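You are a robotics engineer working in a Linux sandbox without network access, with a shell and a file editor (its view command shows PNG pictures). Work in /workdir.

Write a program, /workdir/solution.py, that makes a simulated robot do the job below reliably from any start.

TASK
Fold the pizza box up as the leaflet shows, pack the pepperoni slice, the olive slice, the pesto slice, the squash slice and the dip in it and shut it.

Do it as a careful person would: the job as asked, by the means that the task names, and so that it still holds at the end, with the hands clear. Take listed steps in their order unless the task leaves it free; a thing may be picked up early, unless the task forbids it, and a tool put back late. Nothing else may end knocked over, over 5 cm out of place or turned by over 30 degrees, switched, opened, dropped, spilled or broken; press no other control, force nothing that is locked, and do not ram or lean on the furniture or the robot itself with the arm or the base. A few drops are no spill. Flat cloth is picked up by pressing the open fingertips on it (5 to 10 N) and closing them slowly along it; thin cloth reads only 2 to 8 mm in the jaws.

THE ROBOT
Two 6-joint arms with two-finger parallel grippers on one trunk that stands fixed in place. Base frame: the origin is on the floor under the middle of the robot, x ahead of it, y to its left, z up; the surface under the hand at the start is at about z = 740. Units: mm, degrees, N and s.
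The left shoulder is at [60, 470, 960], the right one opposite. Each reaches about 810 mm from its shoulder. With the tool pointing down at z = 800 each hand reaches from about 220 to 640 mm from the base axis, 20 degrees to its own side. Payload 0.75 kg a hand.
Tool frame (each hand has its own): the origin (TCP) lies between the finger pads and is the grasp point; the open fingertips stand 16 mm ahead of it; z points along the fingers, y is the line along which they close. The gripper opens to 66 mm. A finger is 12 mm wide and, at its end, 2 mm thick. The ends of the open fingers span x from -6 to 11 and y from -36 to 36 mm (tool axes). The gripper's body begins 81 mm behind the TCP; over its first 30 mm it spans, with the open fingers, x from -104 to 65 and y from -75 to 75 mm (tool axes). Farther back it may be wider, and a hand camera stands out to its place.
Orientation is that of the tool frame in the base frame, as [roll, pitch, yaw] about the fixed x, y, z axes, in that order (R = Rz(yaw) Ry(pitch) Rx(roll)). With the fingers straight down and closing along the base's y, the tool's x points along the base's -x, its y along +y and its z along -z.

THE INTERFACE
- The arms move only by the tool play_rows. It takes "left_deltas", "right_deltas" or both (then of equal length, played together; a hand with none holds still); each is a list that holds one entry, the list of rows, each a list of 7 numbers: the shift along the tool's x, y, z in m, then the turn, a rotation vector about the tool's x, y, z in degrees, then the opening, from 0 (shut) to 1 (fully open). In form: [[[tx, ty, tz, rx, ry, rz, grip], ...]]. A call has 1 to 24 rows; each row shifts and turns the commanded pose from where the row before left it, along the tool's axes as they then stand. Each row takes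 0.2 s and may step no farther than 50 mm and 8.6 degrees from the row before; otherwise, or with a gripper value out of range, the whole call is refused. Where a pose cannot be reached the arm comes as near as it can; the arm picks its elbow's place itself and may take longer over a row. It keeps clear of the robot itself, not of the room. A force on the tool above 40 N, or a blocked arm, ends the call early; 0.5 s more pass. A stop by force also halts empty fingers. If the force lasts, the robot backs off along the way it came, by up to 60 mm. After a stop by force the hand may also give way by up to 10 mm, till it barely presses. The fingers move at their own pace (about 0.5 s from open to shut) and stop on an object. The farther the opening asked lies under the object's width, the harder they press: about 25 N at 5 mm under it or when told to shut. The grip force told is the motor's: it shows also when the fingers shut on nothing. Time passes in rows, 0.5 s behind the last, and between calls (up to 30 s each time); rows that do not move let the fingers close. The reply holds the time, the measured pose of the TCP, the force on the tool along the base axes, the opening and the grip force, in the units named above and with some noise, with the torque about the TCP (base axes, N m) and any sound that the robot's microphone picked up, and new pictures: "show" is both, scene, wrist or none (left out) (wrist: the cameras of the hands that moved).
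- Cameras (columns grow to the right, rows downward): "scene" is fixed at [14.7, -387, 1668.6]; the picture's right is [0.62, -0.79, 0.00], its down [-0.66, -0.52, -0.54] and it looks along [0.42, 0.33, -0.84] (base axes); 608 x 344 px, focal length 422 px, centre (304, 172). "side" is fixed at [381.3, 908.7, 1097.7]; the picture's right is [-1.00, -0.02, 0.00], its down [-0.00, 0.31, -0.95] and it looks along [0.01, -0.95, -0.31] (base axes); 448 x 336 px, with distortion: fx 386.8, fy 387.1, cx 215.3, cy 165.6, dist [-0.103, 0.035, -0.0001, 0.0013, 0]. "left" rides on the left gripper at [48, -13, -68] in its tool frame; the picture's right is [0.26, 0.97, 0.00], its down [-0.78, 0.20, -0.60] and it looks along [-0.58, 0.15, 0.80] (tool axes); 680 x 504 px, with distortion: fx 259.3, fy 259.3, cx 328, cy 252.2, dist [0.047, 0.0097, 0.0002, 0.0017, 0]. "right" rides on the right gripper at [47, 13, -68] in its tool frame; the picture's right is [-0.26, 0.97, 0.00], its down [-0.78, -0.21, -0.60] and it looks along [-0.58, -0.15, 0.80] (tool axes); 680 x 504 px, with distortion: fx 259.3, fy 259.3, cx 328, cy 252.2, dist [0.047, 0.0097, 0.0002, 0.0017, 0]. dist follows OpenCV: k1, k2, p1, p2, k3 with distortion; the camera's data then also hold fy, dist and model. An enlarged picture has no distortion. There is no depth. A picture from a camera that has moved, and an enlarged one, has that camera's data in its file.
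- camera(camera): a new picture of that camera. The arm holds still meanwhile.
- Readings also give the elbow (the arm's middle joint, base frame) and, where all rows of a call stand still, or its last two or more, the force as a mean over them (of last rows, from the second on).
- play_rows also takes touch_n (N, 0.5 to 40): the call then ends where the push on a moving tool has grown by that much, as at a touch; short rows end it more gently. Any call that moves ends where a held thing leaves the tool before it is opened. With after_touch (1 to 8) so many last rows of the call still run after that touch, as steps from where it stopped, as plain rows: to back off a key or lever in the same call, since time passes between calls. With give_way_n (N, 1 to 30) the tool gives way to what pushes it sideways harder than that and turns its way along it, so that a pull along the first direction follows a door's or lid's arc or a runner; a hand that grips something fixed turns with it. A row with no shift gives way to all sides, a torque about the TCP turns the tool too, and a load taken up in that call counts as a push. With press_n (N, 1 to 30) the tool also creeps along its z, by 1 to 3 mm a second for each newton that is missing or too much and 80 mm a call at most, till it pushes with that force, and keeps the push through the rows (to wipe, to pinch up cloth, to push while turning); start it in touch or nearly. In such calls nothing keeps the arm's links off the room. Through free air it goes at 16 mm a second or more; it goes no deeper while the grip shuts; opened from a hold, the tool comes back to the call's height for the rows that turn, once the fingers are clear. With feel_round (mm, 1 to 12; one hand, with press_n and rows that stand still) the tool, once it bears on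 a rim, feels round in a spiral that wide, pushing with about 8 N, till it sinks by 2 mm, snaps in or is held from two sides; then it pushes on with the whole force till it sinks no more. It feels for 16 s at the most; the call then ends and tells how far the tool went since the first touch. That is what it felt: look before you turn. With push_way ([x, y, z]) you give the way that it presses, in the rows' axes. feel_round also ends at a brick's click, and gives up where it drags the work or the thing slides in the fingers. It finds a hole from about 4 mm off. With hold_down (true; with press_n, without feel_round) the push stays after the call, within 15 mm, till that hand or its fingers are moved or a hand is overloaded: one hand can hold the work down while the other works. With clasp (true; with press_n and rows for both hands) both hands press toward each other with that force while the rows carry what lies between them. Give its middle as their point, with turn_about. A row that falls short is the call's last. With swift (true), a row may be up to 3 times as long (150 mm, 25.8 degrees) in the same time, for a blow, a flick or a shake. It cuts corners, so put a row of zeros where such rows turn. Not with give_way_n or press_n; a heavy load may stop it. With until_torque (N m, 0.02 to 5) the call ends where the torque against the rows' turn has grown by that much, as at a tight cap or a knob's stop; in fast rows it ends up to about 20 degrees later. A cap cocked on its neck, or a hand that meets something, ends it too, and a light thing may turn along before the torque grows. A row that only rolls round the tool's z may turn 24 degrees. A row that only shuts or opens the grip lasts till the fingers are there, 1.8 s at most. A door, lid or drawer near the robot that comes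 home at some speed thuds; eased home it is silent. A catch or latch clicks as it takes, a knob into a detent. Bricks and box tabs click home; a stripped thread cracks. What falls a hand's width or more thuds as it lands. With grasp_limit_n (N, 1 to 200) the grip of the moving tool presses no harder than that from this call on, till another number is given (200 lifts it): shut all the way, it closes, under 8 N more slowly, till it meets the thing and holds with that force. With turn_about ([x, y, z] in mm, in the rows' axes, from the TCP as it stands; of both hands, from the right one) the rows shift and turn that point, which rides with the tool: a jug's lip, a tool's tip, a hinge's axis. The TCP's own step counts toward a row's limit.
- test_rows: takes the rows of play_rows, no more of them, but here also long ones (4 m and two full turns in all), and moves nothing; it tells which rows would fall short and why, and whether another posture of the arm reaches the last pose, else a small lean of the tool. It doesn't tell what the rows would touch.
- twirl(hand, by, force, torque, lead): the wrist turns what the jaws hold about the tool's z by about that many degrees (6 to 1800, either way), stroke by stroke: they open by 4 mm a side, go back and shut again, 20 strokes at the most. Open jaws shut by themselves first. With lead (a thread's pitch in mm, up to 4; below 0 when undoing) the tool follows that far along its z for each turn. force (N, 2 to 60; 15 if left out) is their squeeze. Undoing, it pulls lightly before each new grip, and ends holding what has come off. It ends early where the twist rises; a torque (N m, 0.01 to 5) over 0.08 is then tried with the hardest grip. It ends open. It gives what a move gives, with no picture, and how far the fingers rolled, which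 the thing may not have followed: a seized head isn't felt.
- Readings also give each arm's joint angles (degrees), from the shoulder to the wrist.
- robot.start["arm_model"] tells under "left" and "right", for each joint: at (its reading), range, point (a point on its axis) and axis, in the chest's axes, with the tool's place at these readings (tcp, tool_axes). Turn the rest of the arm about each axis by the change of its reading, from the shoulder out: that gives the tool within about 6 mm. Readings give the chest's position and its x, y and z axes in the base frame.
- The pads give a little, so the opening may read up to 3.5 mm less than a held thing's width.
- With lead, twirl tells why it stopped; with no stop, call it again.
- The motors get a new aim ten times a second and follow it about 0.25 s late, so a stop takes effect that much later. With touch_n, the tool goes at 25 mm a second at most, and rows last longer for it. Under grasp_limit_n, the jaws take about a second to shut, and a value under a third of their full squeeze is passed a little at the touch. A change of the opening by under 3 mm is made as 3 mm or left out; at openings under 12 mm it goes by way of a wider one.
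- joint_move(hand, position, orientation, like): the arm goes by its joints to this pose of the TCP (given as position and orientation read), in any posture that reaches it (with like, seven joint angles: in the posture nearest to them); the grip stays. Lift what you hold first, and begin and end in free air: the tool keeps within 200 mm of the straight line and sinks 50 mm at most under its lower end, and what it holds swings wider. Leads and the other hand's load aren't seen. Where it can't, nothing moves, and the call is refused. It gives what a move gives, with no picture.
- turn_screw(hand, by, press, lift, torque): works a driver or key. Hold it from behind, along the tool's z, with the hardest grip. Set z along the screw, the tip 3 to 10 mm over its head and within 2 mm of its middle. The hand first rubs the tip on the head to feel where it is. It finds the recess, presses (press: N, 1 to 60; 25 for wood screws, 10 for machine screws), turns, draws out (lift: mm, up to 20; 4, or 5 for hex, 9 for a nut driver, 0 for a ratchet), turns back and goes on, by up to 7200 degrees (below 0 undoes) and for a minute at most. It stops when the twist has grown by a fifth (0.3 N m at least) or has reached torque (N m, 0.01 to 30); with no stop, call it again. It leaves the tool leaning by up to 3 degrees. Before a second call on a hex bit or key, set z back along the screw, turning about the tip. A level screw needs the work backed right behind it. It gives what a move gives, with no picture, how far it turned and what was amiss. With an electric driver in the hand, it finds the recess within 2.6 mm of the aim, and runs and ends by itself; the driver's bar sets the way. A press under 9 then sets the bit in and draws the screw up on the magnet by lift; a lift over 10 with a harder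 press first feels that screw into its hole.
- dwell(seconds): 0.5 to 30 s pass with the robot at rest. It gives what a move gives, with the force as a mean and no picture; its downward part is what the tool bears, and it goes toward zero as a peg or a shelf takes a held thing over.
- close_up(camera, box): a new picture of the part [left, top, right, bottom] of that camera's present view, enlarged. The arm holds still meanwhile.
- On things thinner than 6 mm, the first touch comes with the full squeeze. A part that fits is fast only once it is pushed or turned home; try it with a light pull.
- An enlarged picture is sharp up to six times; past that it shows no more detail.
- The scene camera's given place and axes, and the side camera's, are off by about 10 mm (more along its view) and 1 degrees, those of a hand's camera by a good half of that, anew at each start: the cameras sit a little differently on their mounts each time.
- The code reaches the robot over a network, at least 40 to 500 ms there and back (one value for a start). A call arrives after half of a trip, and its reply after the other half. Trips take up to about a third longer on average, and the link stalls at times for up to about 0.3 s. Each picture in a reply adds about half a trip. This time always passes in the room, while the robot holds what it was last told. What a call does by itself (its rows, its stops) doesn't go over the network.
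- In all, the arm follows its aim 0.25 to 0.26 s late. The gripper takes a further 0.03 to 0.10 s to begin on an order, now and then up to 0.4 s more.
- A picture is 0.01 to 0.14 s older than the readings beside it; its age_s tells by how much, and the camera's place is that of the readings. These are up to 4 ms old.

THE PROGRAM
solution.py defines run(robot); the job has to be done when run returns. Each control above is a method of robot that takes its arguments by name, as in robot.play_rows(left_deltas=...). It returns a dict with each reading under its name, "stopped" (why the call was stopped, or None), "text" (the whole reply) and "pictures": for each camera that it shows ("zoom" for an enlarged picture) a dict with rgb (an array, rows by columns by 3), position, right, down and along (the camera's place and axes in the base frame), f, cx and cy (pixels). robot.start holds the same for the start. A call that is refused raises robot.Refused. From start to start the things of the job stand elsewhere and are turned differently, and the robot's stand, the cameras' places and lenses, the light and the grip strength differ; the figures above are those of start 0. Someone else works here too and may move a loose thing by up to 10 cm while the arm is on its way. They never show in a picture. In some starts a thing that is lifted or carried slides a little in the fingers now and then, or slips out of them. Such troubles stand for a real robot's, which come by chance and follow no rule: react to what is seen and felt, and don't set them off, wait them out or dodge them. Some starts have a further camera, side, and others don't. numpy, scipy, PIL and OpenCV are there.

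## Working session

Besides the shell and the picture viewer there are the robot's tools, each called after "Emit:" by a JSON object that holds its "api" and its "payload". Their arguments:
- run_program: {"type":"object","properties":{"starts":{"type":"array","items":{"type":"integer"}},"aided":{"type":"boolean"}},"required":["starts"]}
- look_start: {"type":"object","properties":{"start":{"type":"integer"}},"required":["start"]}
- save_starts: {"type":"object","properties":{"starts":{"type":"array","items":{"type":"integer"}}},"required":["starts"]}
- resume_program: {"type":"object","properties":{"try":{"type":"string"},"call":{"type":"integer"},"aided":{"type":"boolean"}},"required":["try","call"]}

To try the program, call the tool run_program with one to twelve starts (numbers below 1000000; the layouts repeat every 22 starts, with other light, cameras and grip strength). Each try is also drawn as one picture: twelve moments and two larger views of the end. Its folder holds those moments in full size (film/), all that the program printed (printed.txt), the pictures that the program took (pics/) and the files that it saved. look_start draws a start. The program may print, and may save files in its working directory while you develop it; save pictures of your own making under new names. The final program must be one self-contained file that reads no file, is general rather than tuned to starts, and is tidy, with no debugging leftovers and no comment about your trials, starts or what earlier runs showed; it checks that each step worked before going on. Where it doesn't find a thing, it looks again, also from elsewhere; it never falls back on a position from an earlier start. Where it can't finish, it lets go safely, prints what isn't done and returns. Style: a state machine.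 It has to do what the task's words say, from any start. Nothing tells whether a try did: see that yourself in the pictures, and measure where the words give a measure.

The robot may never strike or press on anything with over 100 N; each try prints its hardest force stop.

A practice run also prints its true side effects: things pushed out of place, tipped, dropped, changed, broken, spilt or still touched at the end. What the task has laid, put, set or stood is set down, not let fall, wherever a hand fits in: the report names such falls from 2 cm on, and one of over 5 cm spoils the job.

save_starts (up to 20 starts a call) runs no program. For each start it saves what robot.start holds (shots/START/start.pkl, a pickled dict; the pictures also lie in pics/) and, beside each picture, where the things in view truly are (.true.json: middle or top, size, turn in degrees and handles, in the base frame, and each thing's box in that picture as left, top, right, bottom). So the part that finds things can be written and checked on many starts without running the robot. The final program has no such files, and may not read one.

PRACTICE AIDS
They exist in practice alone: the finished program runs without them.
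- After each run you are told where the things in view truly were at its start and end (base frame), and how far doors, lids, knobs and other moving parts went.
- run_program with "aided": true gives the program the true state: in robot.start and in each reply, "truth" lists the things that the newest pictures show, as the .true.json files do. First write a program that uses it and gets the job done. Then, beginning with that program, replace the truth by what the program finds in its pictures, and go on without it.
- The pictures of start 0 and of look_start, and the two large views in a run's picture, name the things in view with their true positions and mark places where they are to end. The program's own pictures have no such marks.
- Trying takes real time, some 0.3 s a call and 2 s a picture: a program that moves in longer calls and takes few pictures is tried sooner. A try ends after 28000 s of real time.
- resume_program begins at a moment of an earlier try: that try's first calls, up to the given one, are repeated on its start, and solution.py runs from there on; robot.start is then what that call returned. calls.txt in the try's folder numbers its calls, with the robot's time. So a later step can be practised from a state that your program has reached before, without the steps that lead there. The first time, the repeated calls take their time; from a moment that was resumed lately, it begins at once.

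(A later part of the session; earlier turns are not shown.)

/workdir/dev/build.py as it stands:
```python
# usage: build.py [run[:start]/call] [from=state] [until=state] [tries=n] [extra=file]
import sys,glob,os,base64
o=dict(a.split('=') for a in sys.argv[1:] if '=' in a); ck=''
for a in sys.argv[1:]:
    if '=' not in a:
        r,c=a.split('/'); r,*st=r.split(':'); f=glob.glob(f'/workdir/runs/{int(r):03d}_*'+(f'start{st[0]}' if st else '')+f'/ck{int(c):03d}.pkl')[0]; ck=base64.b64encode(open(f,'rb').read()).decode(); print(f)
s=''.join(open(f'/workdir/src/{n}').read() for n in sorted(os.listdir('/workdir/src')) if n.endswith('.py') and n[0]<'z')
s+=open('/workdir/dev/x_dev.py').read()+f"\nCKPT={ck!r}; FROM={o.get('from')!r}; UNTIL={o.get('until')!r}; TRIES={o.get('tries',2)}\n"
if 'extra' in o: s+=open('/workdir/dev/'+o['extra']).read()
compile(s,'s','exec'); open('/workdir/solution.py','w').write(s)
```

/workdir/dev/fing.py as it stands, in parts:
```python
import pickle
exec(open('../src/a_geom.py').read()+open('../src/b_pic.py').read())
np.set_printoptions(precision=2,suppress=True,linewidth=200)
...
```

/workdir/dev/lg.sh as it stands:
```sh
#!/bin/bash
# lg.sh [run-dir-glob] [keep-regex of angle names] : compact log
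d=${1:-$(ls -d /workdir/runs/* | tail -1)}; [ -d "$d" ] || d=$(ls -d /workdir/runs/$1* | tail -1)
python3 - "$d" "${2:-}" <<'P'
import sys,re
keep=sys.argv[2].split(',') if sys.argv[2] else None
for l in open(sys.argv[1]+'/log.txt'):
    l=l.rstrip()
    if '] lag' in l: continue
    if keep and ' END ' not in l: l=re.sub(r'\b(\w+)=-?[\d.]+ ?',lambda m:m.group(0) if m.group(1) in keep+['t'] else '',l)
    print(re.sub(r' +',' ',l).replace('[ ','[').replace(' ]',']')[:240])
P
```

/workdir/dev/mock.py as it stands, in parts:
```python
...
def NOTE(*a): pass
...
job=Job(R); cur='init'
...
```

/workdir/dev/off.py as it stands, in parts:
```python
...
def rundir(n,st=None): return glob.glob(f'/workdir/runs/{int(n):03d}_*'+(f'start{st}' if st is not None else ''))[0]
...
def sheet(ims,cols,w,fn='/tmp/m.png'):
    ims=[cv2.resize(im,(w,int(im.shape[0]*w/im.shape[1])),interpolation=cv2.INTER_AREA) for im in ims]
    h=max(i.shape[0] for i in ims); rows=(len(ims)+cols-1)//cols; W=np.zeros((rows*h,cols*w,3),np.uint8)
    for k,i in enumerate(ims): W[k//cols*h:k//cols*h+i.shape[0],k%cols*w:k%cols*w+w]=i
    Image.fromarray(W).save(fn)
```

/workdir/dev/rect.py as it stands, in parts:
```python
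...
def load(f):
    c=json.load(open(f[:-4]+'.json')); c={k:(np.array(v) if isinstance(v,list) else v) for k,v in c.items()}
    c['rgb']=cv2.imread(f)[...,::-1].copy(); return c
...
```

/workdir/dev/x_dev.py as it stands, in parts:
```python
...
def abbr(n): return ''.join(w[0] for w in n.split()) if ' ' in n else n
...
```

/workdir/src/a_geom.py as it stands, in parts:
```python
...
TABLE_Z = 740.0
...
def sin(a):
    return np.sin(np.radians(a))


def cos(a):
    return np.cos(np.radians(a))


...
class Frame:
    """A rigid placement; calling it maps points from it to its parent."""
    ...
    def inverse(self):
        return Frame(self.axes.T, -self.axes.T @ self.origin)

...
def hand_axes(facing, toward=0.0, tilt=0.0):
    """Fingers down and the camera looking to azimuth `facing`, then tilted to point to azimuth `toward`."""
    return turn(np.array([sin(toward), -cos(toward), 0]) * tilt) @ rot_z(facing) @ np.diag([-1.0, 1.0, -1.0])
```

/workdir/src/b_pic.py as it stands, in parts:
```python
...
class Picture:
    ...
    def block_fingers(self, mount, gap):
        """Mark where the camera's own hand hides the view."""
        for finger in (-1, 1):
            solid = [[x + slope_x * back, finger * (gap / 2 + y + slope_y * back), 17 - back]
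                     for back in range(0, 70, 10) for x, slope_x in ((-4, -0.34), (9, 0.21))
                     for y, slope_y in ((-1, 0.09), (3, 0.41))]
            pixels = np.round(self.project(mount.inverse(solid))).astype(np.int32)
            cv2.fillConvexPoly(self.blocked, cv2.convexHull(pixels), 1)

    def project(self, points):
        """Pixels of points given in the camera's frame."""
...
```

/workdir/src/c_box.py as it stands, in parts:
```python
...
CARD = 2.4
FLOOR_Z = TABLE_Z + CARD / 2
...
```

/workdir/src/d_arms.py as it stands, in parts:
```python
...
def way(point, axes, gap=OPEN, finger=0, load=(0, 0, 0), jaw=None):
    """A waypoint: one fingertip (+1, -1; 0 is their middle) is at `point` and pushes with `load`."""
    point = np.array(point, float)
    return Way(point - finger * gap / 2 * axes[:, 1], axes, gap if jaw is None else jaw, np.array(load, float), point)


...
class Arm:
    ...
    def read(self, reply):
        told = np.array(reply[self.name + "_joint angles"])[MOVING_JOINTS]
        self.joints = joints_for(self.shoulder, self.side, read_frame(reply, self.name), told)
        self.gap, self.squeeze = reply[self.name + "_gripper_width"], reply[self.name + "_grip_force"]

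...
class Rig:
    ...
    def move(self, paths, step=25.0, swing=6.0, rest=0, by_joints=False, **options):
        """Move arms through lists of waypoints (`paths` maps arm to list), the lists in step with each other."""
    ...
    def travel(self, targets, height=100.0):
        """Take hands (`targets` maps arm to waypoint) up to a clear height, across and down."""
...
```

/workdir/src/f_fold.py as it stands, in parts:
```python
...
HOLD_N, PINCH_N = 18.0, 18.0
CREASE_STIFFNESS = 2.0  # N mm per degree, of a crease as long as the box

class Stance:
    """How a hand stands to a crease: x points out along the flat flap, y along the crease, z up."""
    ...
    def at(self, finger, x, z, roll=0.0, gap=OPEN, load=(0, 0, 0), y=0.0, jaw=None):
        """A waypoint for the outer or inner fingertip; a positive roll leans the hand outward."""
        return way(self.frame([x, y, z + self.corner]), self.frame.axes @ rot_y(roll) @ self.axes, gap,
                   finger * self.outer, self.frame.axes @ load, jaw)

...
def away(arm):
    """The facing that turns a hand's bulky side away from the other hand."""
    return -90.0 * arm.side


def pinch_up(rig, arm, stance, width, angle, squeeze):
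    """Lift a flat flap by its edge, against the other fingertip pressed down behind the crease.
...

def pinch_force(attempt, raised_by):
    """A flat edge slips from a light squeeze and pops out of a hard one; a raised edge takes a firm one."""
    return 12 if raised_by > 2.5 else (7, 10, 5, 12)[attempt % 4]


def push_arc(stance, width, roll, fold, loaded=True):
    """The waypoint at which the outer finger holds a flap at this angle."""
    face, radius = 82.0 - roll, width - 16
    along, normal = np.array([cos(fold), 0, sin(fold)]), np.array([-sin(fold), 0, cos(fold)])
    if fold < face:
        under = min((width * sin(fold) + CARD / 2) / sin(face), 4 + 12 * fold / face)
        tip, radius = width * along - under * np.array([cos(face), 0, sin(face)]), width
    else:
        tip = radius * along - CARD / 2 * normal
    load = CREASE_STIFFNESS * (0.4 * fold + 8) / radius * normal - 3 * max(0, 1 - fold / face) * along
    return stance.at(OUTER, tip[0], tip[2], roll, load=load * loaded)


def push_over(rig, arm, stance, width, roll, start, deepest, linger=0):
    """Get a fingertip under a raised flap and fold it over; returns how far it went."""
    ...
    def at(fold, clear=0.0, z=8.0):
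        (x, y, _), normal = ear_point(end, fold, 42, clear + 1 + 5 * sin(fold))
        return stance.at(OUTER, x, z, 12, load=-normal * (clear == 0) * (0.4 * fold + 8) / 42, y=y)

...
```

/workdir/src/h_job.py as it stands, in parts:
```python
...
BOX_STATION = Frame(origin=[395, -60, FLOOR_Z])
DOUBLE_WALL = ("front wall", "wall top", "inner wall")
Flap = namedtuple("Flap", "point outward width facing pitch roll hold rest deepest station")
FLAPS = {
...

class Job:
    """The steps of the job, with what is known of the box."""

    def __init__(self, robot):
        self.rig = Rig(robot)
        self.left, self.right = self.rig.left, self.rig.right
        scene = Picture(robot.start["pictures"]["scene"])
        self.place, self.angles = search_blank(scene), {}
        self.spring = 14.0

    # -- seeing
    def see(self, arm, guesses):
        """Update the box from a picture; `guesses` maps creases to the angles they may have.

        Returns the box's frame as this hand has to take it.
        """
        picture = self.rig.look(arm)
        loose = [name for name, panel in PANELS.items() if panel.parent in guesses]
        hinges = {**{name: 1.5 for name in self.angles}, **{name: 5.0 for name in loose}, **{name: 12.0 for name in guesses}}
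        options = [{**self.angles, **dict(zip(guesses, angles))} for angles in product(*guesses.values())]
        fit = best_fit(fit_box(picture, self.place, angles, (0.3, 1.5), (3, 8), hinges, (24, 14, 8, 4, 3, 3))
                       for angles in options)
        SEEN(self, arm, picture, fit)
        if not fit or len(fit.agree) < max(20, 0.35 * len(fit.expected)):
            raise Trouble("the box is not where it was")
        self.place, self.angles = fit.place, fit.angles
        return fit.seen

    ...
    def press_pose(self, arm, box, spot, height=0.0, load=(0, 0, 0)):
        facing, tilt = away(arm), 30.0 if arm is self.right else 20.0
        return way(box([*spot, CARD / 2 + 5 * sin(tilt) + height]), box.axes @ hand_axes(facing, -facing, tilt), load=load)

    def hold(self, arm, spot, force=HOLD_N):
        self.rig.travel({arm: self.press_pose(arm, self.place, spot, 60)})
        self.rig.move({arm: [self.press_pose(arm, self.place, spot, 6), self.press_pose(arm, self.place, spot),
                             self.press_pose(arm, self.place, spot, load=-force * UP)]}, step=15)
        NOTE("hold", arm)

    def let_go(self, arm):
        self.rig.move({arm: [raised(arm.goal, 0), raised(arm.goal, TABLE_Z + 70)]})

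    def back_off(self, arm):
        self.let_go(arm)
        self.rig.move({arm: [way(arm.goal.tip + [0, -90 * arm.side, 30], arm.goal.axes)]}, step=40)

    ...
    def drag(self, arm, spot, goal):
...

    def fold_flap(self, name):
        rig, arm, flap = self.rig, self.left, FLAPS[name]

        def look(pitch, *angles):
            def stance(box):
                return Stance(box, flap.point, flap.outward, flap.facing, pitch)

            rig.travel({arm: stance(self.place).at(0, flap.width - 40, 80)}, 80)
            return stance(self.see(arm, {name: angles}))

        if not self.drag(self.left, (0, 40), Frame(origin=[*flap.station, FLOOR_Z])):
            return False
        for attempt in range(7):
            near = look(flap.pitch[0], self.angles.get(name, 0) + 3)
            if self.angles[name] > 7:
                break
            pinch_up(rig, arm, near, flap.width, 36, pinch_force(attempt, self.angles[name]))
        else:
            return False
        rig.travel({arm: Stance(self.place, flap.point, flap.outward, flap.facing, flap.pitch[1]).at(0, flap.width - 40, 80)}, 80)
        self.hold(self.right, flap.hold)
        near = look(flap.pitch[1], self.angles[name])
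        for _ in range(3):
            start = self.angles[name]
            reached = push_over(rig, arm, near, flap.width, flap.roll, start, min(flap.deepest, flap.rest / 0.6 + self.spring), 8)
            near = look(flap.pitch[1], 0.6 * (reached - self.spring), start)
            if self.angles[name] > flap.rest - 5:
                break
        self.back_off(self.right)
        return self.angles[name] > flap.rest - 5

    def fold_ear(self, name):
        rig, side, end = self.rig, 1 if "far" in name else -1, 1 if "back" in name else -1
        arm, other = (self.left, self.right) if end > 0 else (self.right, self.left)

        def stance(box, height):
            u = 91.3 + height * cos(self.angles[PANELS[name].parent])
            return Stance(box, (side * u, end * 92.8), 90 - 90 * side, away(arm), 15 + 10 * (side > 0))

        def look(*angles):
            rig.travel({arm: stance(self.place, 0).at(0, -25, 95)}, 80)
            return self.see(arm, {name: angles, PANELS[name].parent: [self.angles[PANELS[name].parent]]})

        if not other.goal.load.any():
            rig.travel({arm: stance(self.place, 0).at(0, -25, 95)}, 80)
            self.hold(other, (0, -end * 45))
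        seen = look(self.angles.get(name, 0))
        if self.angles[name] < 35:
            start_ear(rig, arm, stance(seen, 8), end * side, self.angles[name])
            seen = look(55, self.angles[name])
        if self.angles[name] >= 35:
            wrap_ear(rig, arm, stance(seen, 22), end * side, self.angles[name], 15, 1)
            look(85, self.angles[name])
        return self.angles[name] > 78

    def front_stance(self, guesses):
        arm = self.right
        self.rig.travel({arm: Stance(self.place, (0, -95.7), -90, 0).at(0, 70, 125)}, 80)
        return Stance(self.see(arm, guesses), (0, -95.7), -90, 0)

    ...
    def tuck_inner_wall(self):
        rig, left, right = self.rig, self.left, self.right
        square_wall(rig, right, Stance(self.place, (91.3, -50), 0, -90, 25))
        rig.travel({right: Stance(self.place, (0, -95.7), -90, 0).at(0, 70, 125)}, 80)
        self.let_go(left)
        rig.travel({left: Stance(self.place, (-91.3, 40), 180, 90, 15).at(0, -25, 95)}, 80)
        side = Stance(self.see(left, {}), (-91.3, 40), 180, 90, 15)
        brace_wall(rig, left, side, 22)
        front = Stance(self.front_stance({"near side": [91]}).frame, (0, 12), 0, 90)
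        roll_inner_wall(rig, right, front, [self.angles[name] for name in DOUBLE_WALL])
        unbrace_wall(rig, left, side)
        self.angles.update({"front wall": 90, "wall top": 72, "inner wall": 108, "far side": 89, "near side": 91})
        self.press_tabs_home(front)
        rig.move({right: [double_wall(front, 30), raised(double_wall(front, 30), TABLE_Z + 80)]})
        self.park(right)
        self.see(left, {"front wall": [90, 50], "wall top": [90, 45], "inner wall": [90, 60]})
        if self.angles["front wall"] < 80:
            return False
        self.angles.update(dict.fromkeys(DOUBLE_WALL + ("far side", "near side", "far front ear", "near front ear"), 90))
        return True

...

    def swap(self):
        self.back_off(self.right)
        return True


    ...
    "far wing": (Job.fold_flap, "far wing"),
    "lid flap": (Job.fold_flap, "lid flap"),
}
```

```bash
cd /workdir; cat dev/x_dev.py; cat dev/mock.py; cat dev/mock_x.py; ls runs/040_start8 | head -50; dev/lg.sh "" nw,fw,lf,bw,l | tail -40
```

```text
import pickle, io, base64, zlib, time, traceback
np.set_printoptions(precision=1,suppress=True,linewidth=200)
TRUTH={}; DEV={'n':0,'t':0,'k':0}
LOGF=open('log.txt','w')
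def LOG(*a): print('[%d]'%DEV['n'],*a,file=LOGF,flush=True)
def short(n): return n.replace('pizza box ','').replace('left','near').replace('right','far').replace('lid wing','wing')
def abbr(n): return ''.join(w[0] for w in n.split()) if ' ' in n else n
def tang(fresh=True): return ' '.join('%s=%.4g'%(abbr(n),t['now']) for n,t in TRUTH.items() if abs(t.get('now',0))>.6 and (not fresh or t['_n']==DEV['tn']))
def tbox():
    t=TRUTH.get('pizza box'); return (t['centre'][:2],t['yaw'],t['tilt']) if t else None
class Spy:
    def __init__(s,r): s.r=r; s.start=r.start; s.Refused=r.Refused; s.note(r.start)
    def note(s,r):
        if r.get('truth'): DEV['tn']=DEV['n']
        for t in r.get('truth',[]): TRUTH[short(t['name'])]=dict(t,_n=DEV['n'])
        DEV.update({h:np.array(r[h+'_ft_force']).round() for h in('left','right') if h+'_ft_force' in r})
        DEV['t']=r.get('time_s',DEV['t']); DEV.setdefault('tn',0)
    def __getattr__(s,k):
        def f(**kw):
            r=getattr(s.r,k)(**kw); DEV['n']+=1; s.note(r)
            x=[l for l in r['text'].split('\n') if l and not l.startswith(('time_s','left_','right_','chest','left joints','right joints'))]
            if k=='play_rows' and x: LOG('  TEXT',x)
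            return r
        return f
def NOTE(tag,arm,st=None):
    if st is None: LOG(' ',tag,arm.tip(),'miss',arm.tip()-arm.goal.tip,'gap',arm.gap,arm.squeeze,'F',DEV[arm.name],'|',tang()); return
    LOG(' ',tag,'o',st.tip(arm,1),'i',st.tip(arm,-1),'miss',st.frame.axes.T@(arm.tip()-arm.goal.tip),'gap',arm.gap,arm.squeeze,'F',DEV[arm.name],'|',tang())
def SEEN(job,arm,p,fit):
    DEV['k']+=1
    img=np.ascontiguousarray(p.rgb.clip(0,255).astype(np.uint8))
    pickle.dump((p.frame.axes,p.frame.origin,arm.mount.axes,arm.mount.origin,arm.gap,job.place.axes,job.place.origin,job.angles,{k:dict(v) for k,v in TRUTH.items()}),open('v%03d.pkl'%DEV['n'],'wb'))
    if fit:
        pts=p.frame.inverse(fit.seen(rim_points(fit.angles)))
        for (x,y),z in zip(p.project(pts),pts[:,2]):
            if z>15 and abs(x)<2000 and abs(y)<2000: cv2.circle(img,(int(round(x)),int(round(y))),1,(0,255,0),-1)
        LOG(' see',arm.name[0],len(fit.agree),len(fit.expected),fit.place.origin[:2],'%.1f'%fit.place.yaw,' '.join('%s=%.0f'%(abbr(n),a) for n,a in fit.angles.items()),'| T',tbox(),tang())
    cv2.imwrite('v%03d.jpg'%DEV['n'],img[...,::-1])
class P(pickle.Pickler):
    def persistent_id(s,o):
        if isinstance(o,Spy): return 'robot'
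        if isinstance(o,type) and globals().get(o.__name__) is o and o.__module__==Frame.__module__: return o.__name__
def run(robot):
    spy=Spy(robot); names=list(STATES)
    if CKPT:
        class U(pickle.Unpickler):
            def persistent_load(s,k): return spy if k=='robot' else globals()[k]
        job,state,DEV['n'],T=U(io.BytesIO(base64.b64decode(CKPT))).load(); TRUTH.update(T); i=names.index(FROM or state)
    else: job=Job(spy); i=0
    tries=0
    while i<len(names):
        n=names[i]; P(open('ck%03d.pkl'%DEV['n'],'wb')).dump((job,n,DEV['n'],TRUTH)); LOG('STATE',n,'t=%.0f'%DEV['t'])
        try: ok=STATES[n][0](job,*STATES[n][1:])
        except Exception as e: LOG([(f.name,f.lineno) for f in traceback.extract_tb(e.__traceback__)],repr(e)[:200]); print('EXC',n,repr(e)[:200]); break
        LOG('END',n,ok,tang(False),tbox())
        if ok:
            i+=1; tries=0
            if n==UNTIL: break
        else:
            tries+=1
            if tries>=TRIES: print('FAILED',n); break
    if i<len(names): P(open('ck%03d.pkl'%DEV['n'],'wb')).dump((job,names[i],DEV['n'],TRUTH))
    LOG('lag',job.left.lag.T.round(2).tolist(),job.right.lag.T.round(2).tolist())
    print('calls',DEV['n'],tang(False))
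exec(open('off.py').read())
import itertools
def NOTE(*a): pass
def LOG(*a): pass
def SEEN(*a): pass
s=start_of(8)
class R:
    start=s
    class Refused(Exception): pass
    dwell=staticmethod(lambda **k:None)
BODY=np.array([[x,y,z] for x,Y in((-104,25),(-60,25),(-25,75),(0,75),(25,75),(65,75),(65,0)) for y in(-Y,0,Y) for z in(-81,-111)],float)
BOXP=np.array([[x,y,z] for x in np.linspace(-104,65,8) for y in np.linspace(-75,75,7) for z in(-81,-111,-150)],float)
stat={}
def rec(k,v,mx=True):
    d=stat.setdefault(cur,{}); d[k]=(max if mx else min)(d.get(k,v),v)
aim0=Arm.aim
def aim(self,t):
    p=aim0(self,t); self.joints=self.wanted; self.gap=max(t.jaw,56 if t.load[2]<-15 and t.jaw<60 else 0); self.squeeze=10
    rec('miss',norm(self.tip()-t.tip)); rec('reach'+self.name[0],norm(self.tcp([0,0,-WRIST_TO_TCP])-self.shoulder)); rec('q6',abs(self.wanted[5])); rec('q5',abs(self.wanted[4]),False)
    b=self.tcp(BODY); rec('xmin',b[:,0].min(),False); rec('xmax',b[:,0].max()); rec('zmin',b[:,2].min()-740,False)
    o=job.left if self is job.right else job.right
    q=o.tcp.inverse(self.tcp(BOXP)); d=np.linalg.norm(np.maximum(0,np.maximum([-104,-75,-150]-q,q-[65,75,-81])),axis=1).min(); rec('hands',d,False)
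    return p
Arm.aim=aim
def play(self,poses,rest,options):
    n=len(next(iter(poses.values())))-1+rest; d=stat.setdefault(cur,{}); d['rows']=d.get('rows',0)+n
    for a,p in poses.items(): a.command=p[-1][0]
    return {'text':''}
Rig.play=play; Arm.learn=lambda s:None
def see(self,arm,guesses):
    self.angles.update({k:v[0]+5*(0<v[0]<7)+10*(v[0]>60) for k,v in guesses.items()}); return self.place
Job.see=see
Rig.take=lambda s,r:r
def drag(self,arm,spot,goal):
    self.place=corrected(goal,[0,0,float(sys.argv[3]) if len(sys.argv)>3 else 0,float(sys.argv[1]),float(sys.argv[2]),0]); return True
Job.drag=drag
job=Job(R); cur='init'
for a in(job.left,job.right): w=station(a,*PARKED); a.wanted=a.solve(w); a.aim(w)
job.place=corrected(BLANK_STATION,[0,0,float(sys.argv[3]) if len(sys.argv)>3 else 0,float(sys.argv[1]),float(sys.argv[2]),0])
DEV={'left':0,'right':0}
if os.environ.get('X'): exec(open(os.environ['X']).read())
if os.path.exists('mock_x.py'): exec(open('mock_x.py').read())
for cur in list(STATES)[1:]:
    ok=STATES[cur][0](job,*STATES[cur][1:]); print('%-15s'%cur,ok,' '.join('%s=%.0f'%kv for kv in stat.get(cur,{}).items()))
def NOTE(tag,arm,st=None):
    if cur in os.environ.get('ST','').split(','):
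        o=job.left if arm is job.right else job.right
        q=o.tcp.inverse(arm.tcp(BOXP)); d=np.linalg.norm(np.maximum(0,np.maximum([-104,-75,-150]-q,q-[65,75,-81])),axis=1).min()
        print('   ',tag,arm.wanted.round(),'reach %.0f hands %.0f'%(norm(arm.tcp([0,0,-WRIST_TO_TCP])-arm.shoulder),d))
calls.txt
ck281.pkl
ck323.pkl
ck371.pkl
ck410.pkl
film
film.png
log.txt
pics
printed.txt
solution.py
v288.jpg
v288.pkl
v293.jpg
v293.pkl
v311.jpg
v311.pkl
v323.jpg
v323.pkl
v326.jpg
v326.pkl
v332.jpg
v332.pkl
v335.jpg
v335.pkl
v343.jpg
v343.pkl
v350.jpg
v350.pkl
v357.jpg
v357.pkl
v362.jpg
v362.pkl
v369.jpg
v369.pkl
v375.jpg
v375.pkl
v381.jpg
v381.pkl
v387.jpg
v387.pkl
v390.jpg
v390.pkl
v396.jpg
v396.pkl
v403.jpg
v403.pkl
v410.jpg
v410.pkl
[317] eased o [1.8 -0.9 24.5] i [-8.7 -0.8 23.2] miss [-0.6 -0.9 -2.2] gap 10.5 0.5 F [-14. -19. 2.] | fw=90.5 
[318] eased o [2.1 -2.1 23.7] i [-8.3 -2.2 23.7] miss [-0.2 -2.1 -2.3] gap 10.4 0.1 F [15. 20. -6.] | fw=90.5 
[323] see l 80 91 [399.5 67.5] -1.3 fw=91 | T ([403.0, 68.0], -1.0, 0) fw=89.4 
[323] END inner wall True nbe=84.5 iw=87.9 fbe=84.1 wt=91.3 ns=89.4 fs=89.4 fw=89.4 ffe=89.6 nfe=89.6 ([403.0, 68.0], -1.0, 0)
[323] STATE near wing t=700
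[326] see l 144 155 [400.4 71.2] -1.0 fw=90 | T ([403.0, 68.0], -1.0, 0) fw=89.4 
[328] hold [400.4 112.1 743.4] miss [-0.7 0.9 -0.4] gap 63.4 0.1 F [3. -3. 15.] | fw=89.4 
[332] see l 146 154 [414. -62.8] 1.5 fw=90 | T ([417.0, -66.0], 1.0, 0) fw=89.4 
[335] see l 260 407 [413.5 -63.7] 1.5 fw=88 nw=-0 | T ([417.0, -66.0], 1.0, 0) 
[339] scan o [44.1 0.1 1.4] i [-5.2 -0.1 1.2] miss [2.2 0. -0.1] gap 49.3 7.6 F [-8. 6. 22.] | nw=2.7
[340] pinch7 o [28.4 -0.2 21.3] i [-4.6 -0.2 1.6] miss [-3.3 -0.2 -2.7] gap 38.4 0.1 F [-7. 6. 17.] | 
[343] see l 260 417 [414.5 -65.] 1.3 fw=87 nw=0 | T ([418.0, -67.0], 1.0, 0) 
[346] scan o [43.9 -1.2 0.8] i [-6.4 -0.7 0.5] miss [1.5 -0.9 -0.7] gap 50.3 8.8 F [-10. 8. 25.] | nw=2.8
[347] pinch10 o [25.2 -0.5 19.3] i [-6.3 -0.7 1.1] miss [-5.3 -0.6 -4.] gap 36.4 0.1 F [-7. 6. 21.] | nw=1.4
[350] see l 261 418 [416.3 -67.4] 1.2 fw=87 nw=2 | T ([420.0, -69.0], 1.0, 0) nw=1.4
[353] scan o [44. 0.6 1.2] i [-5.1 1.2 0.9] miss [2.3 0.9 -0.3] gap 49.1 8.8 F [-11. 8. 26.] | nw=4.3
[354] pinch5 o [34.6 0.8 26.1] i [-5.3 1.3 1.4] miss [-0.7 1.1 -0.4] gap 46.9 3.1 F [-10. 8. 22.] | nw=40.9
[357] see l 259 416 [418.2 -68.9] 0.9 fw=87 nw=17 | T ([422.0, -71.0], 1.0, 0) nw=16.5
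[360] hold [410.3 97. 743.1] miss [-0.1 -2. -1.8] gap 66.0 0.1 F [15. 20. 18.] | nw=16.5
[362] see l 217 411 [418.6 -69.7] 1.2 fw=87 nw=17 | T ([422.0, -71.0], 1.0, 0) nw=16.5
[366] over 161 o [-26.3 2.1 10.4] i [-89.8 1.5 27.5] miss [-0.4 1.8 -0.8] gap 65.8 0.1 F [-4. 1. 6.] | nw=161.2
[369] see l 282 468 [417. -71.7] 0.8 fw=87 nw=84 | T ([421.0, -72.0], 1.0, 0) nw=96.1
[371] END near wing True nbe=84.5 iw=87.9 fbe=84.1 wt=91.3 ns=89.4 fs=89.4 fw=89.4 ffe=89.6 nfe=89.6 nw=96.1 ([421.0, -73.0], 1.0, 0)
[371] STATE far wing t=816
[375] see l 137 153 [418.4 -69.7] 0.8 fw=87 nw=95 | T ([421.0, -73.0], 1.0, 0) fw=89.4 
[377] hold [416.5 -28.7 743.7] miss [-1.3 1. -0.4] gap 66.0 0.4 F [-5. 4. 13.] | fw=89.4 
[381] see l 140 153 [387.9 -65.1] -0.5 fw=87 nw=96 | T ([391.0, -68.0], -1.0, 0) fw=89.4 
[383] hold [387.9 -23.7 743.5] miss [-0.4 1.3 -0.6] gap 65.8 0.1 F [6. -7. 12.] | fw=89.4 
[387] see l 142 151 [401.1 -65.2] 0.3 fw=87 nw=96 | T ([404.0, -68.0], 0.0, 0) fw=89.4 
[390] see l 96 268 [402.8 -62.7] 0.1 fw=85 nw=96 fw=-4 | T ([404.0, -68.0], 0.0, 0) nw=96
[392] scan o [38.1 3.9 -3.1] i [-13.2 3.8 -2.3] miss [-4.8 3.8 -4.] gap 51.3 8.5 F [13. -6. 9.] | fw=1.2 nw=96
[393] pinch7 o [23.7 2.4 18.4] i [-11.5 2.5 -1.6] miss [-8.1 2.5 -5.8] gap 40.5 0.0 F [2. -4. 8.] | nw=96
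[396] see l 108 287 [403. -63.7] 0.8 fw=84 nw=96 fw=-5 | T ([405.0, -69.0], 1.0, 0) nw=96
[399] scan o [39.3 4.8 -3.] i [-11.7 5. -2.3] miss [-3.4 4.9 -4.] gap 51.0 7.7 F [15. -6. 7.] | fw=1.8 nw=96
[400] pinch10 o [22.5 3.1 17.5] i [-10.4 3.5 -1.7] miss [-8.4 3.3 -6.2] gap 38.1 0.1 F [0. -1. 11.] | nw=96
[403] see l 127 346 [401.3 -64.9] 1.8 fw=83 nw=96 fw=-11 | T ([405.0, -70.0], 1.0, 0) nw=96
[406] scan o [39.2 3.3 -4.6] i [-15.4 3.3 -3.5] miss [-5.3 3.3 -5.4] gap 54.6 8.1 F [14. -7. 6.] | fw=3 nw=95.9
[407] pinch5 o [25.2 2.4 17.4] i [-12.6 2.4 -2.6] miss [-6.3 2.4 -6.8] gap 42.7 0.2 F [6. -5. 1.] | nw=95.9
[410] see l 91 296 [399.3 -65.9] 2.3 fw=82 nw=96 fw=-9 | T ([405.0, -71.0], 2.0, 0) nw=95.9
[410] [('run', 1197), ('fold_flap', 1015), ('look', 1010), ('see', 934)] Trouble('the box is not where it was')
```

View /workdir/start0/pics/000_scene.png

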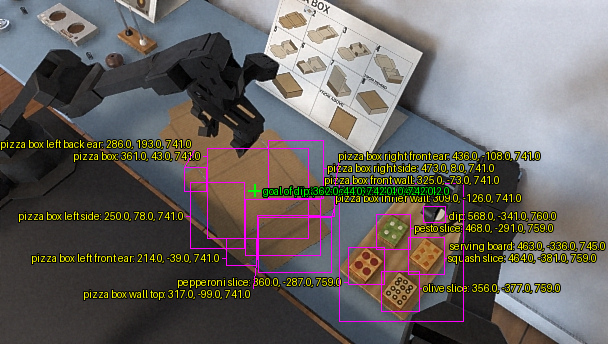

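```bash
cd /workdir/dev; python3 - <<'E'
exec(open('off.py').read())
d=rundir(40)
ims=[cv2.imread(d+'/v%03d.jpg'%n)[...,::-1] for n in (323,335,362,369,387,390)]
sheet(ims,3,600)
E
```

```text
(no output)
```

View /tmp/m.png

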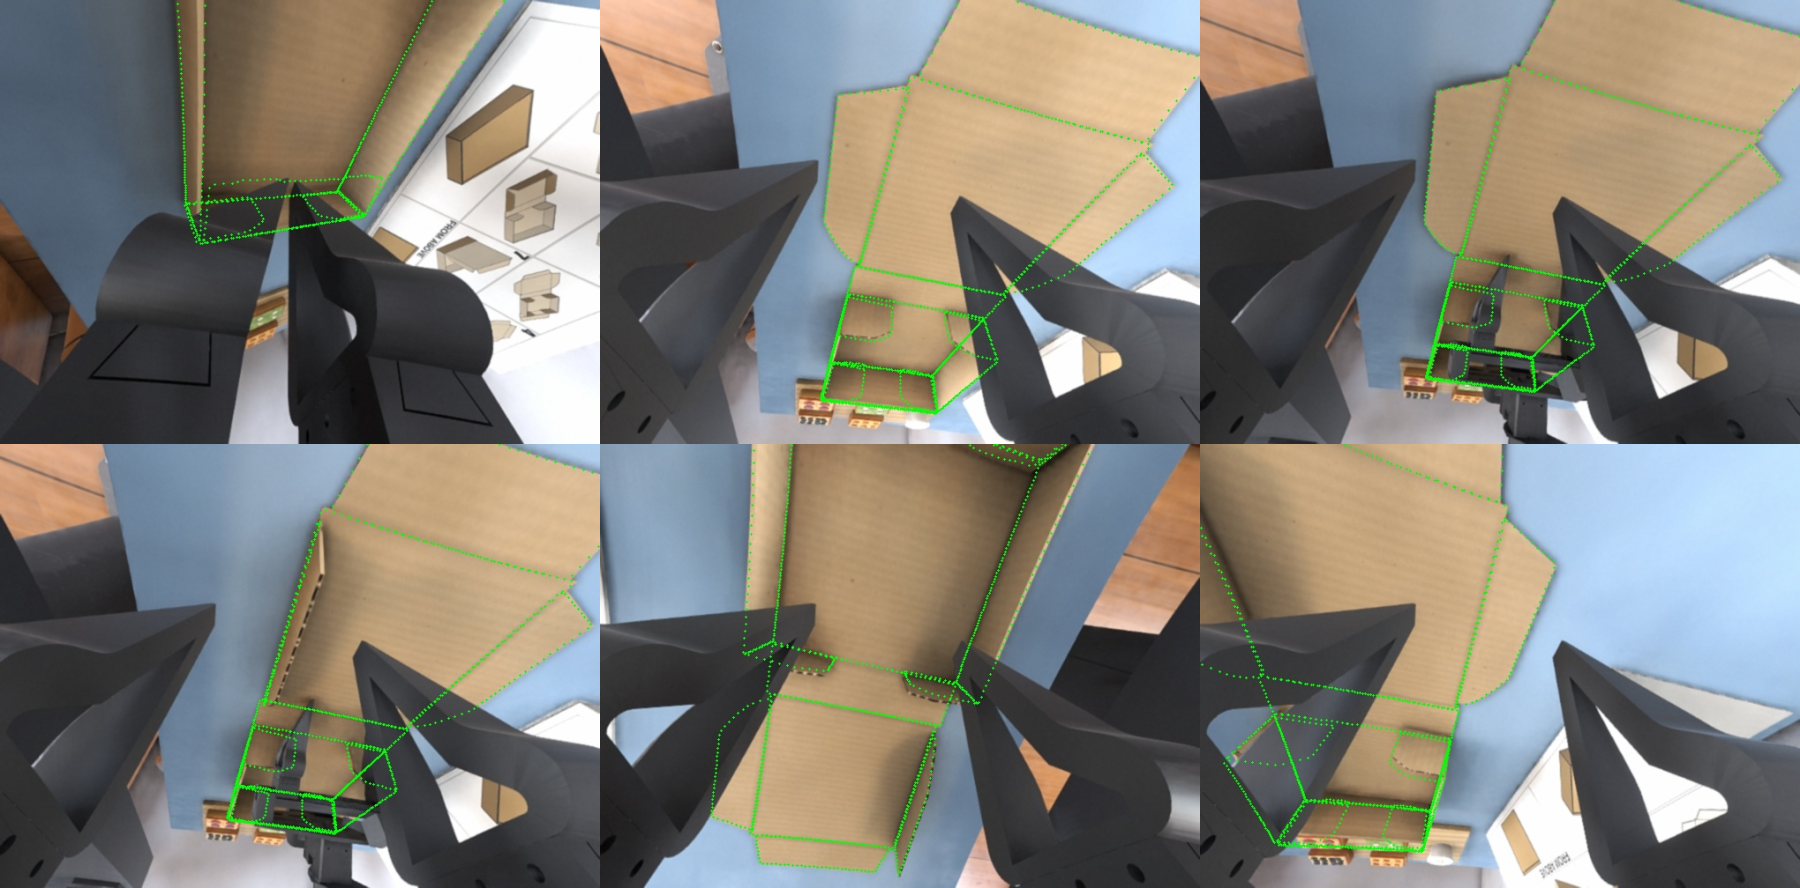

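```bash
cd /workdir; python3 - <<'E'
import re
def sub(f,a,b,n=1):
    s=open(f).read(); assert s.count(a)>=1,(f,a); open(f,'w').write(s.replace(a,b) if n==0 else s.replace(a,b,n))
sub('src/b_pic.py','''            pixels = np.round(self.project(mount.inverse(solid))).astype(np.int32)
            cv2.fillConvexPoly(self.blocked, cv2.convexHull(pixels), 1)
''','''            self.block(mount.inverse(solid))

    def block(self, points):
        """Leave out what a convex solid covers; its points are given in the camera's frame."""
        pixels = np.round(self.project(points[points[:, 2] > 10])).astype(np.int32)
        if len(pixels) > 2:
            cv2.fillConvexPoly(self.blocked, cv2.convexHull(pixels), 1)
''')
sub('src/h_job.py','''        picture = self.rig.look(arm)
        loose =''','''        picture = self.rig.look(arm)
        picture.block(picture.frame.inverse(BOARD_ZONE))
        loose =''')
sub('src/h_job.py','''{**{name: 1.5 for name in self.angles}, **{name: 5.0 for name in loose}, **{name: 12.0 for name in guesses}}
''','''{**{name: 1.5 for name in self.angles if not (self.latched and name in LATCHED)},
                  **{name: 5.0 for name in loose}, **{name: 12.0 for name in guesses}}
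''')
sub('src/h_job.py','max(20, 0.35 * len(fit.expected))','max(20, 0.3 * len(fit.expected))')
sub('src/h_job.py','''DOUBLE_WALL = ("front wall", "wall top", "inner wall")
''','''BOARD_ZONE = np.array(list(product(range(150, 750, 20), range(-550, -160, 20), (TABLE_Z, TABLE_Z + 25))))
DOUBLE_WALL = ("front wall", "wall top", "inner wall")
LATCHED = DOUBLE_WALL + ("far side", "near side", "far front ear", "near front ear")
''')
sub('src/h_job.py','''        self.angles.update(dict.fromkeys(DOUBLE_WALL + ("far side", "near side", "far front ear", "near front ear"), 90))
''','''        self.angles.update(dict.fromkeys(LATCHED, 90))
        self.latched = True
''')
sub('src/h_job.py','''        self.spring = 14.0
''','''        self.latched = False
''')
s=open('src/h_job.py').read()
a=s.index('    def fold_flap'); b=s.index('    def fold_ear')
s=s[:a]+'''    def fold_flap(self, name):
        rig, arm, flap = self.rig, self.left, FLAPS[name]

        def stance(box, pitch):
            return Stance(box, flap.point, flap.outward, flap.facing, pitch)

        def hover(pitch):
            rig.travel({arm: stance(self.place, pitch).at(0, flap.view, 85)}, 85)

        def look(pitch, *angles):
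            hover(pitch)
            return stance(self.see(arm, {name: angles}), pitch)

        if not self.drag(self.left, (0, 40), Frame(origin=[*flap.station, FLOOR_Z])):
            return False
        for squeeze in flap.squeezes + (None,):
            near = look(flap.pitch[0], self.angles.get(name, 0) + 3)
            if self.angles[name] > 7:
                break
            if squeeze is None:
                return False
            pinch_up(rig, arm, near, flap.width, 36, 12 if self.angles[name] > 2.5 else squeeze)
        hover(flap.pitch[1])
        self.hold(self.right, flap.hold)
        near = look(flap.pitch[1], self.angles[name])
        depth = flap.rest / KEPT_SHARE + SPRING
        for _ in range(3):
            start = self.angles[name]
            reached = push_over(rig, arm, near, flap.width, flap.roll, start, min(flap.deepest, depth), 8 * (depth > flap.deepest))
            near = look(flap.pitch[1], KEPT_SHARE * (reached - SPRING), start)
            if self.angles[name] > flap.least:
                break
            depth += min(12, (flap.rest - self.angles[name]) / KEPT_SHARE)
        self.back_off(self.right)
        return self.angles[name] > flap.least

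'''+s[b:]
a=s.index('Flap = namedtuple'); b=s.index('class Job')
s=s[:a]+'''Flap = namedtuple("Flap", "point outward width facing pitch roll view hold squeezes least rest deepest station")
LIGHT, FIRM = (5, 7, 10, 5, 12, 7), (14, 10, 6, 12, 5, 8)
FLAPS = {
    "far side": Flap((91.3, 60), 0, 50.3, -90, (0, -18), 15, -30, (-12, -55), LIGHT, 79, 86, 141, (402, 70)),
    "near side": Flap((-91.3, 68), 180, 50.3, -90, (0, -8), 15, -30, (12, -55), LIGHT, 79, 86, 141, (422, 70)),
    "far wing": Flap((86.2, 285), 0, 44.1, -90, (0, -12), 15, -50, (-15, 168), FIRM, 82, 86, 170, (398, -65)),
    "near wing": Flap((-86.2, 290), 180, 44.1, -90, (0, -4), 15, -50, (-5, 168), FIRM, 82, 86, 170, (412, -65)),
    "lid flap": Flap((0, 329.5), 90, 43.0, 0, (0, 0), 25, -30, (0, 168), FIRM, 66, 72, 168, (402, -65)),
}


'''+s[b:]
open('src/h_job.py','w').write(s)
s=open('src/f_fold.py').read()
a=s.index('def pinch_force'); b=s.index('def push_arc')
s=s[:a]+s[b:]
s=s.replace('''CREASE_STIFFNESS = 2.0''','''KEPT_SHARE, SPRING = 0.6, 14.0  # a crease keeps this share of its fold beyond so many degrees
CREASE_STIFFNESS = 2.0''')
open('src/f_fold.py','w').write(s)
sub('src/h_job.py','''        for attempt in range(7):
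            raised_by = self.angles.get("inner wall", 0) + self.angles.get("wall top", 0)
            if raised_by > 7:
                break
            pinch_up(rig, arm, Stance(near.frame, (53.4, 0), 0, 90, -18), 51.9, 42, pinch_force(attempt, raised_by))
            near = self.front_stance({"inner wall": [7], "wall top": [2]})
        else:
            return False
''','''        for squeeze in LIGHT + (None,):
            raised_by = self.angles.get("inner wall", 0) + self.angles.get("wall top", 0)
            if raised_by > 7:
                break
            if squeeze is None:
                return False
            pinch_up(rig, arm, Stance(near.frame, (53.4, 0), 0, 90, -18), 51.9, 42, 12 if raised_by > 2.5 else squeeze)
            near = self.front_stance({"inner wall": [7], "wall top": [2]})
''')
sub('dev/x_dev.py',"i=names.index(FROM or state)\n","i=names.index(FROM or state); globals().get('PATCH',lambda j:0)(job)\n")
sub('dev/x_dev.py',"def abbr(n): return ","def abbr(n): return {'far wing':'fg','near wing':'ng'}.get(n) or abbr0(n)\ndef abbr0(n): return ")
E
cat > dev/p1.py <<'E'
def PATCH(job):
    job.latched=True; job.angles.update(dict.fromkeys(LATCHED,90))
E
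cd dev; python3 mock.py 0 0; python3 - <<'E'
import json,glob
t=json.load(open(glob.glob('/workdir/shots/8/pics/*scene.true.json')[0]))
t=t if isinstance(t,list) else t.get('things',t)
for x in t:
    if 'lid' in x['name'] or 'back wall' in x['name'] or 'slice' in x['name'] or 'dip' in x['name'] or x['name']=='pizza box': print(x)
E
```

```text
near side       True miss=0 reachl=457 q6=120 q5=22 xmin=198 xmax=513 zmin=36 hands=28 rows=98 reachr=534
far side        True miss=0 reachl=583 q6=121 q5=34 xmin=286 xmax=626 zmin=36 hands=38 rows=84 reachr=504
far back ear    True miss=0 reachl=494 q6=122 q5=36 xmin=315 xmax=574 zmin=36 hands=81 rows=115 reachr=519
near back ear   True miss=0 reachl=467 q6=124 q5=11 xmin=231 xmax=543 zmin=77 hands=60 rows=77
swap            True miss=0 reachr=516 q6=120 q5=36 xmin=327 xmax=477 zmin=36 hands=99 rows=10
far front ear   True miss=0 reachr=568 q6=123 q5=35 xmin=261 xmax=570 zmin=55 hands=63 rows=94 reachl=449
near front ear  True miss=0 reachr=545 q6=147 q5=24 xmin=234 xmax=543 zmin=77 hands=43 rows=74
front wall      True miss=0 reachr=571 q6=139 q5=33 xmin=258 xmax=509 zmin=33 hands=14 rows=107
inner wall      True miss=0 reachr=593 q6=128 q5=35 xmin=205 xmax=562 zmin=59 hands=0 rows=316 reachl=517
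near wing       True miss=0 reachl=442 q6=135 q5=18 xmin=200 xmax=525 zmin=36 hands=17 rows=100 reachr=582
far wing        True miss=0 reachl=542 q6=136 q5=43 xmin=301 xmax=611 zmin=36 hands=29 rows=82 reachr=568
lid flap        True miss=0 reachl=435 q6=135 q5=35 xmin=308 xmax=517 zmin=36 hands=51 rows=94 reachr=579
{'name': 'pizza box', 'centre': [355.0, 49.0, 741.0], 'size': [182.0, 191.0, 2.0], 'yaw': 3.0, 'tilt': 0, 'foot_top_z': [740.0, 742.0], 'box': [277, 164, 353, 222]}
{'name': 'pepperoni slice', 'centre': [326.0, -290.0, 759.0], 'size': [52.0, 70.0, 18.0], 'yaw': -89.0, 'tilt': 0, 'foot_top_z': [750.0, 768.0], 'box': [347, 119, 365, 133]}
{'name': 'olive slice', 'centre': [332.0, -380.0, 759.0], 'size': [52.0, 70.0, 18.0], 'yaw': -88.0, 'tilt': 0, 'foot_top_z': [750.0, 768.0], 'box': [360, 108, 369, 119]}
{'name': 'pesto slice', 'centre': [434.0, -284.0, 759.0], 'size': [52.0, 70.0, 18.0], 'yaw': -84.0, 'tilt': 0, 'foot_top_z': [750.0, 768.0], 'box': [315, 115, 336, 128]}
{'name': 'squash slice', 'centre': [440.0, -374.0, 759.0], 'size': [52.0, 70.0, 18.0], 'yaw': -88.0, 'tilt': 0, 'foot_top_z': [750.0, 768.0], 'box': [321, 102, 342, 115]}
{'name': 'dip', 'centre': [539.0, -323.0, 760.0], 'size': [51.0, 51.0, 21.0], 'yaw': -87.0, 'tilt': 0, 'foot_top_z': [750.0, 771.0], 'box': [297, 104, 310, 115]}
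{'name': 'pizza box back wall', 'centre': [350.0, 170.0, 741.0], 'moves': 'turns', 'axis': [1.0, 0.05, 0.0], 'pivot': [351.0, 144.0, 741.0], 'now': -0.0, 'shut_open': [90.0, 0.0], 'box': [270, 206, 338, 237]}
```

```bash
cd /workdir; cat >> src/f_fold.py <<'E'


WALL_HEIGHT, LID_LENGTH = 50.8, 183.0


def lift_lid(rig, arm, stance, flap):
    """Take the lid by its flap and lift it so far that the back crease keeps it off the table."""
    def at(lift, jaw, radius=22.0):
        lean, reach = min(lift + flap, 128), WALL_HEIGHT + LID_LENGTH
        return stance.at(0, reach * cos(lift) + radius * cos(lean), reach * sin(lift) + radius * sin(lean), 90 - lean, jaw)

    rig.travel({arm: at(0, 36, 70)}, 85)
    rig.move({arm: [at(0, 36)]}, step=15)
    rig.move({arm: [at(0, 0)]}, rest=5, grasp_limit_n=12)
    NOTE("gripped", arm, stance)
    rig.move({arm: [at(lift, 0) for lift in range(4, 37, 4)]}, rest=2)
    NOTE("lifted", arm, stance)
    rig.move({arm: [at(lift, 0) for lift in (28, 20, 12)] + [at(12, 36)] * 3 + [at(12, 36, 70)]})


def behind_lid(stance, wall, lid, radius, roll, off=0.0, force=0.0):
    """The waypoint at which the shut fingertips bear on the lid's outer face, `radius` from the lid's crease."""
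    along, normal = np.array([cos(wall + lid), 0, sin(wall + lid)]), np.array([-sin(wall + lid), 0, cos(wall + lid)])
    x, _, z = WALL_HEIGHT * np.array([cos(wall), 0, sin(wall)]) + radius * along - (CARD / 2 + 2 + off) * normal
    return stance.at(0, x, z, roll, 3, force * normal)


def stand_lid_up(rig, arm, stance):
    """Get under the lid's far end and push the back wall upright."""
    roll, reach = 45, WALL_HEIGHT + LID_LENGTH
    rig.travel({arm: stance.at(0, reach + 35, 30, roll, 3)}, 125)
    rig.move({arm: [stance.at(0, reach + 25, 6, roll, 3), stance.at(0, reach - 25, 6, roll, 3)]}, step=15)
    NOTE("under", arm, stance)
    rig.move({arm: [behind_lid(stance, wall, 0, 158, roll, force=0.8) for wall in range(6, 91, 6)]
              + [behind_lid(stance, 90, 7, 155, roll, force=0.8)]}, rest=5)
    NOTE("upright", arm, stance)
    rig.move({arm: [behind_lid(stance, wall, 0, 158, roll) for wall in range(84, 35, -8)]
              + [behind_lid(stance, 36, 0, 230, roll, 10)]})
E
python3 - <<'E'
def sub(f,a,b,n=1):
    s=open(f).read(); assert s.count(a)>=1,(f,a); open(f,'w').write(s.replace(a,b) if n==0 else s.replace(a,b,n))
f='/workdir/src/h_job.py'
sub(f,'''        facing, tilt = away(arm), 30.0 if arm is self.right else 20.0
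''','''        facing, tilt = away(arm), 20.0 if arm is self.left else 30.0 if box([*spot, 0])[1] > -60 else 15.0
''')
sub(f,'''    def swap(self):''','''    def lid_view(self, guesses):
        self.rig.travel({self.left: way(self.place([-90, 250, 230]), self.place.axes @ hand_axes(0, -90, 15), 3)}, 0)
        return Stance(self.see(self.left, guesses), (0, 95.7), 90, 0)

    def raise_back_wall(self):
        rig, left = self.rig, self.left
        rig.travel({left: Stance(self.place, (0, 95.7), 90, 0).at(0, 200, 95)}, 85)
        self.hold(self.right, (0, -30), 12)
        stance = Stance(self.see(left, {"lid flap": [self.angles["lid flap"]]}), (0, 95.7), 90, 0)
        if self.angles.get("back wall", 0) < 5:
            lift_lid(rig, left, stance, self.angles["lid flap"])
            self.lid_view({"back wall": [10, 0]})
        if self.angles["back wall"] >= 5:
            stand_lid_up(rig, left, stance)
            self.lid_view({"back wall": [45, 35, self.angles["back wall"]]})
        self.let_go(self.right)
        return self.angles["back wall"] > 30

    def swap(self):''')
sub(f,'''    "lid flap": (Job.fold_flap, "lid flap"),
''','''    "lid flap": (Job.fold_flap, "lid flap"),
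    "back wall": (Job.raise_back_wall,),
''')
E
cd dev; ST="back wall" python3 mock.py 0 0 | tail -7
```

```text
lid flap        True miss=0 reachl=435 q6=135 q5=35 xmin=308 xmax=517 zmin=36 hands=51 rows=94 reachr=579
    hold [ 43.  41.  91.  17.  40. 120.] reach 466 hands 229
    gripped [ 32.  29. 107.  -2.  45.  34.] reach 406 hands 245
    lifted [ 49.  40.  67. -24. 103.  50.] reach 536 hands 137
    under [ 13.  35. 119.  76.  45. -53.] reach 358 hands 315
    upright [41. 25. 87. 47. 46. 14.] reach 479 hands 181
back wall       True miss=0 reachl=536 q6=125 q5=40 xmin=249 xmax=511 zmin=23 hands=137 rows=138 reachr=510
```

```bash
cd /workdir/dev; python3 build.py 40/323 extra=p1.py
```

```text
/workdir/runs/040_start8/ck323.pkl
```

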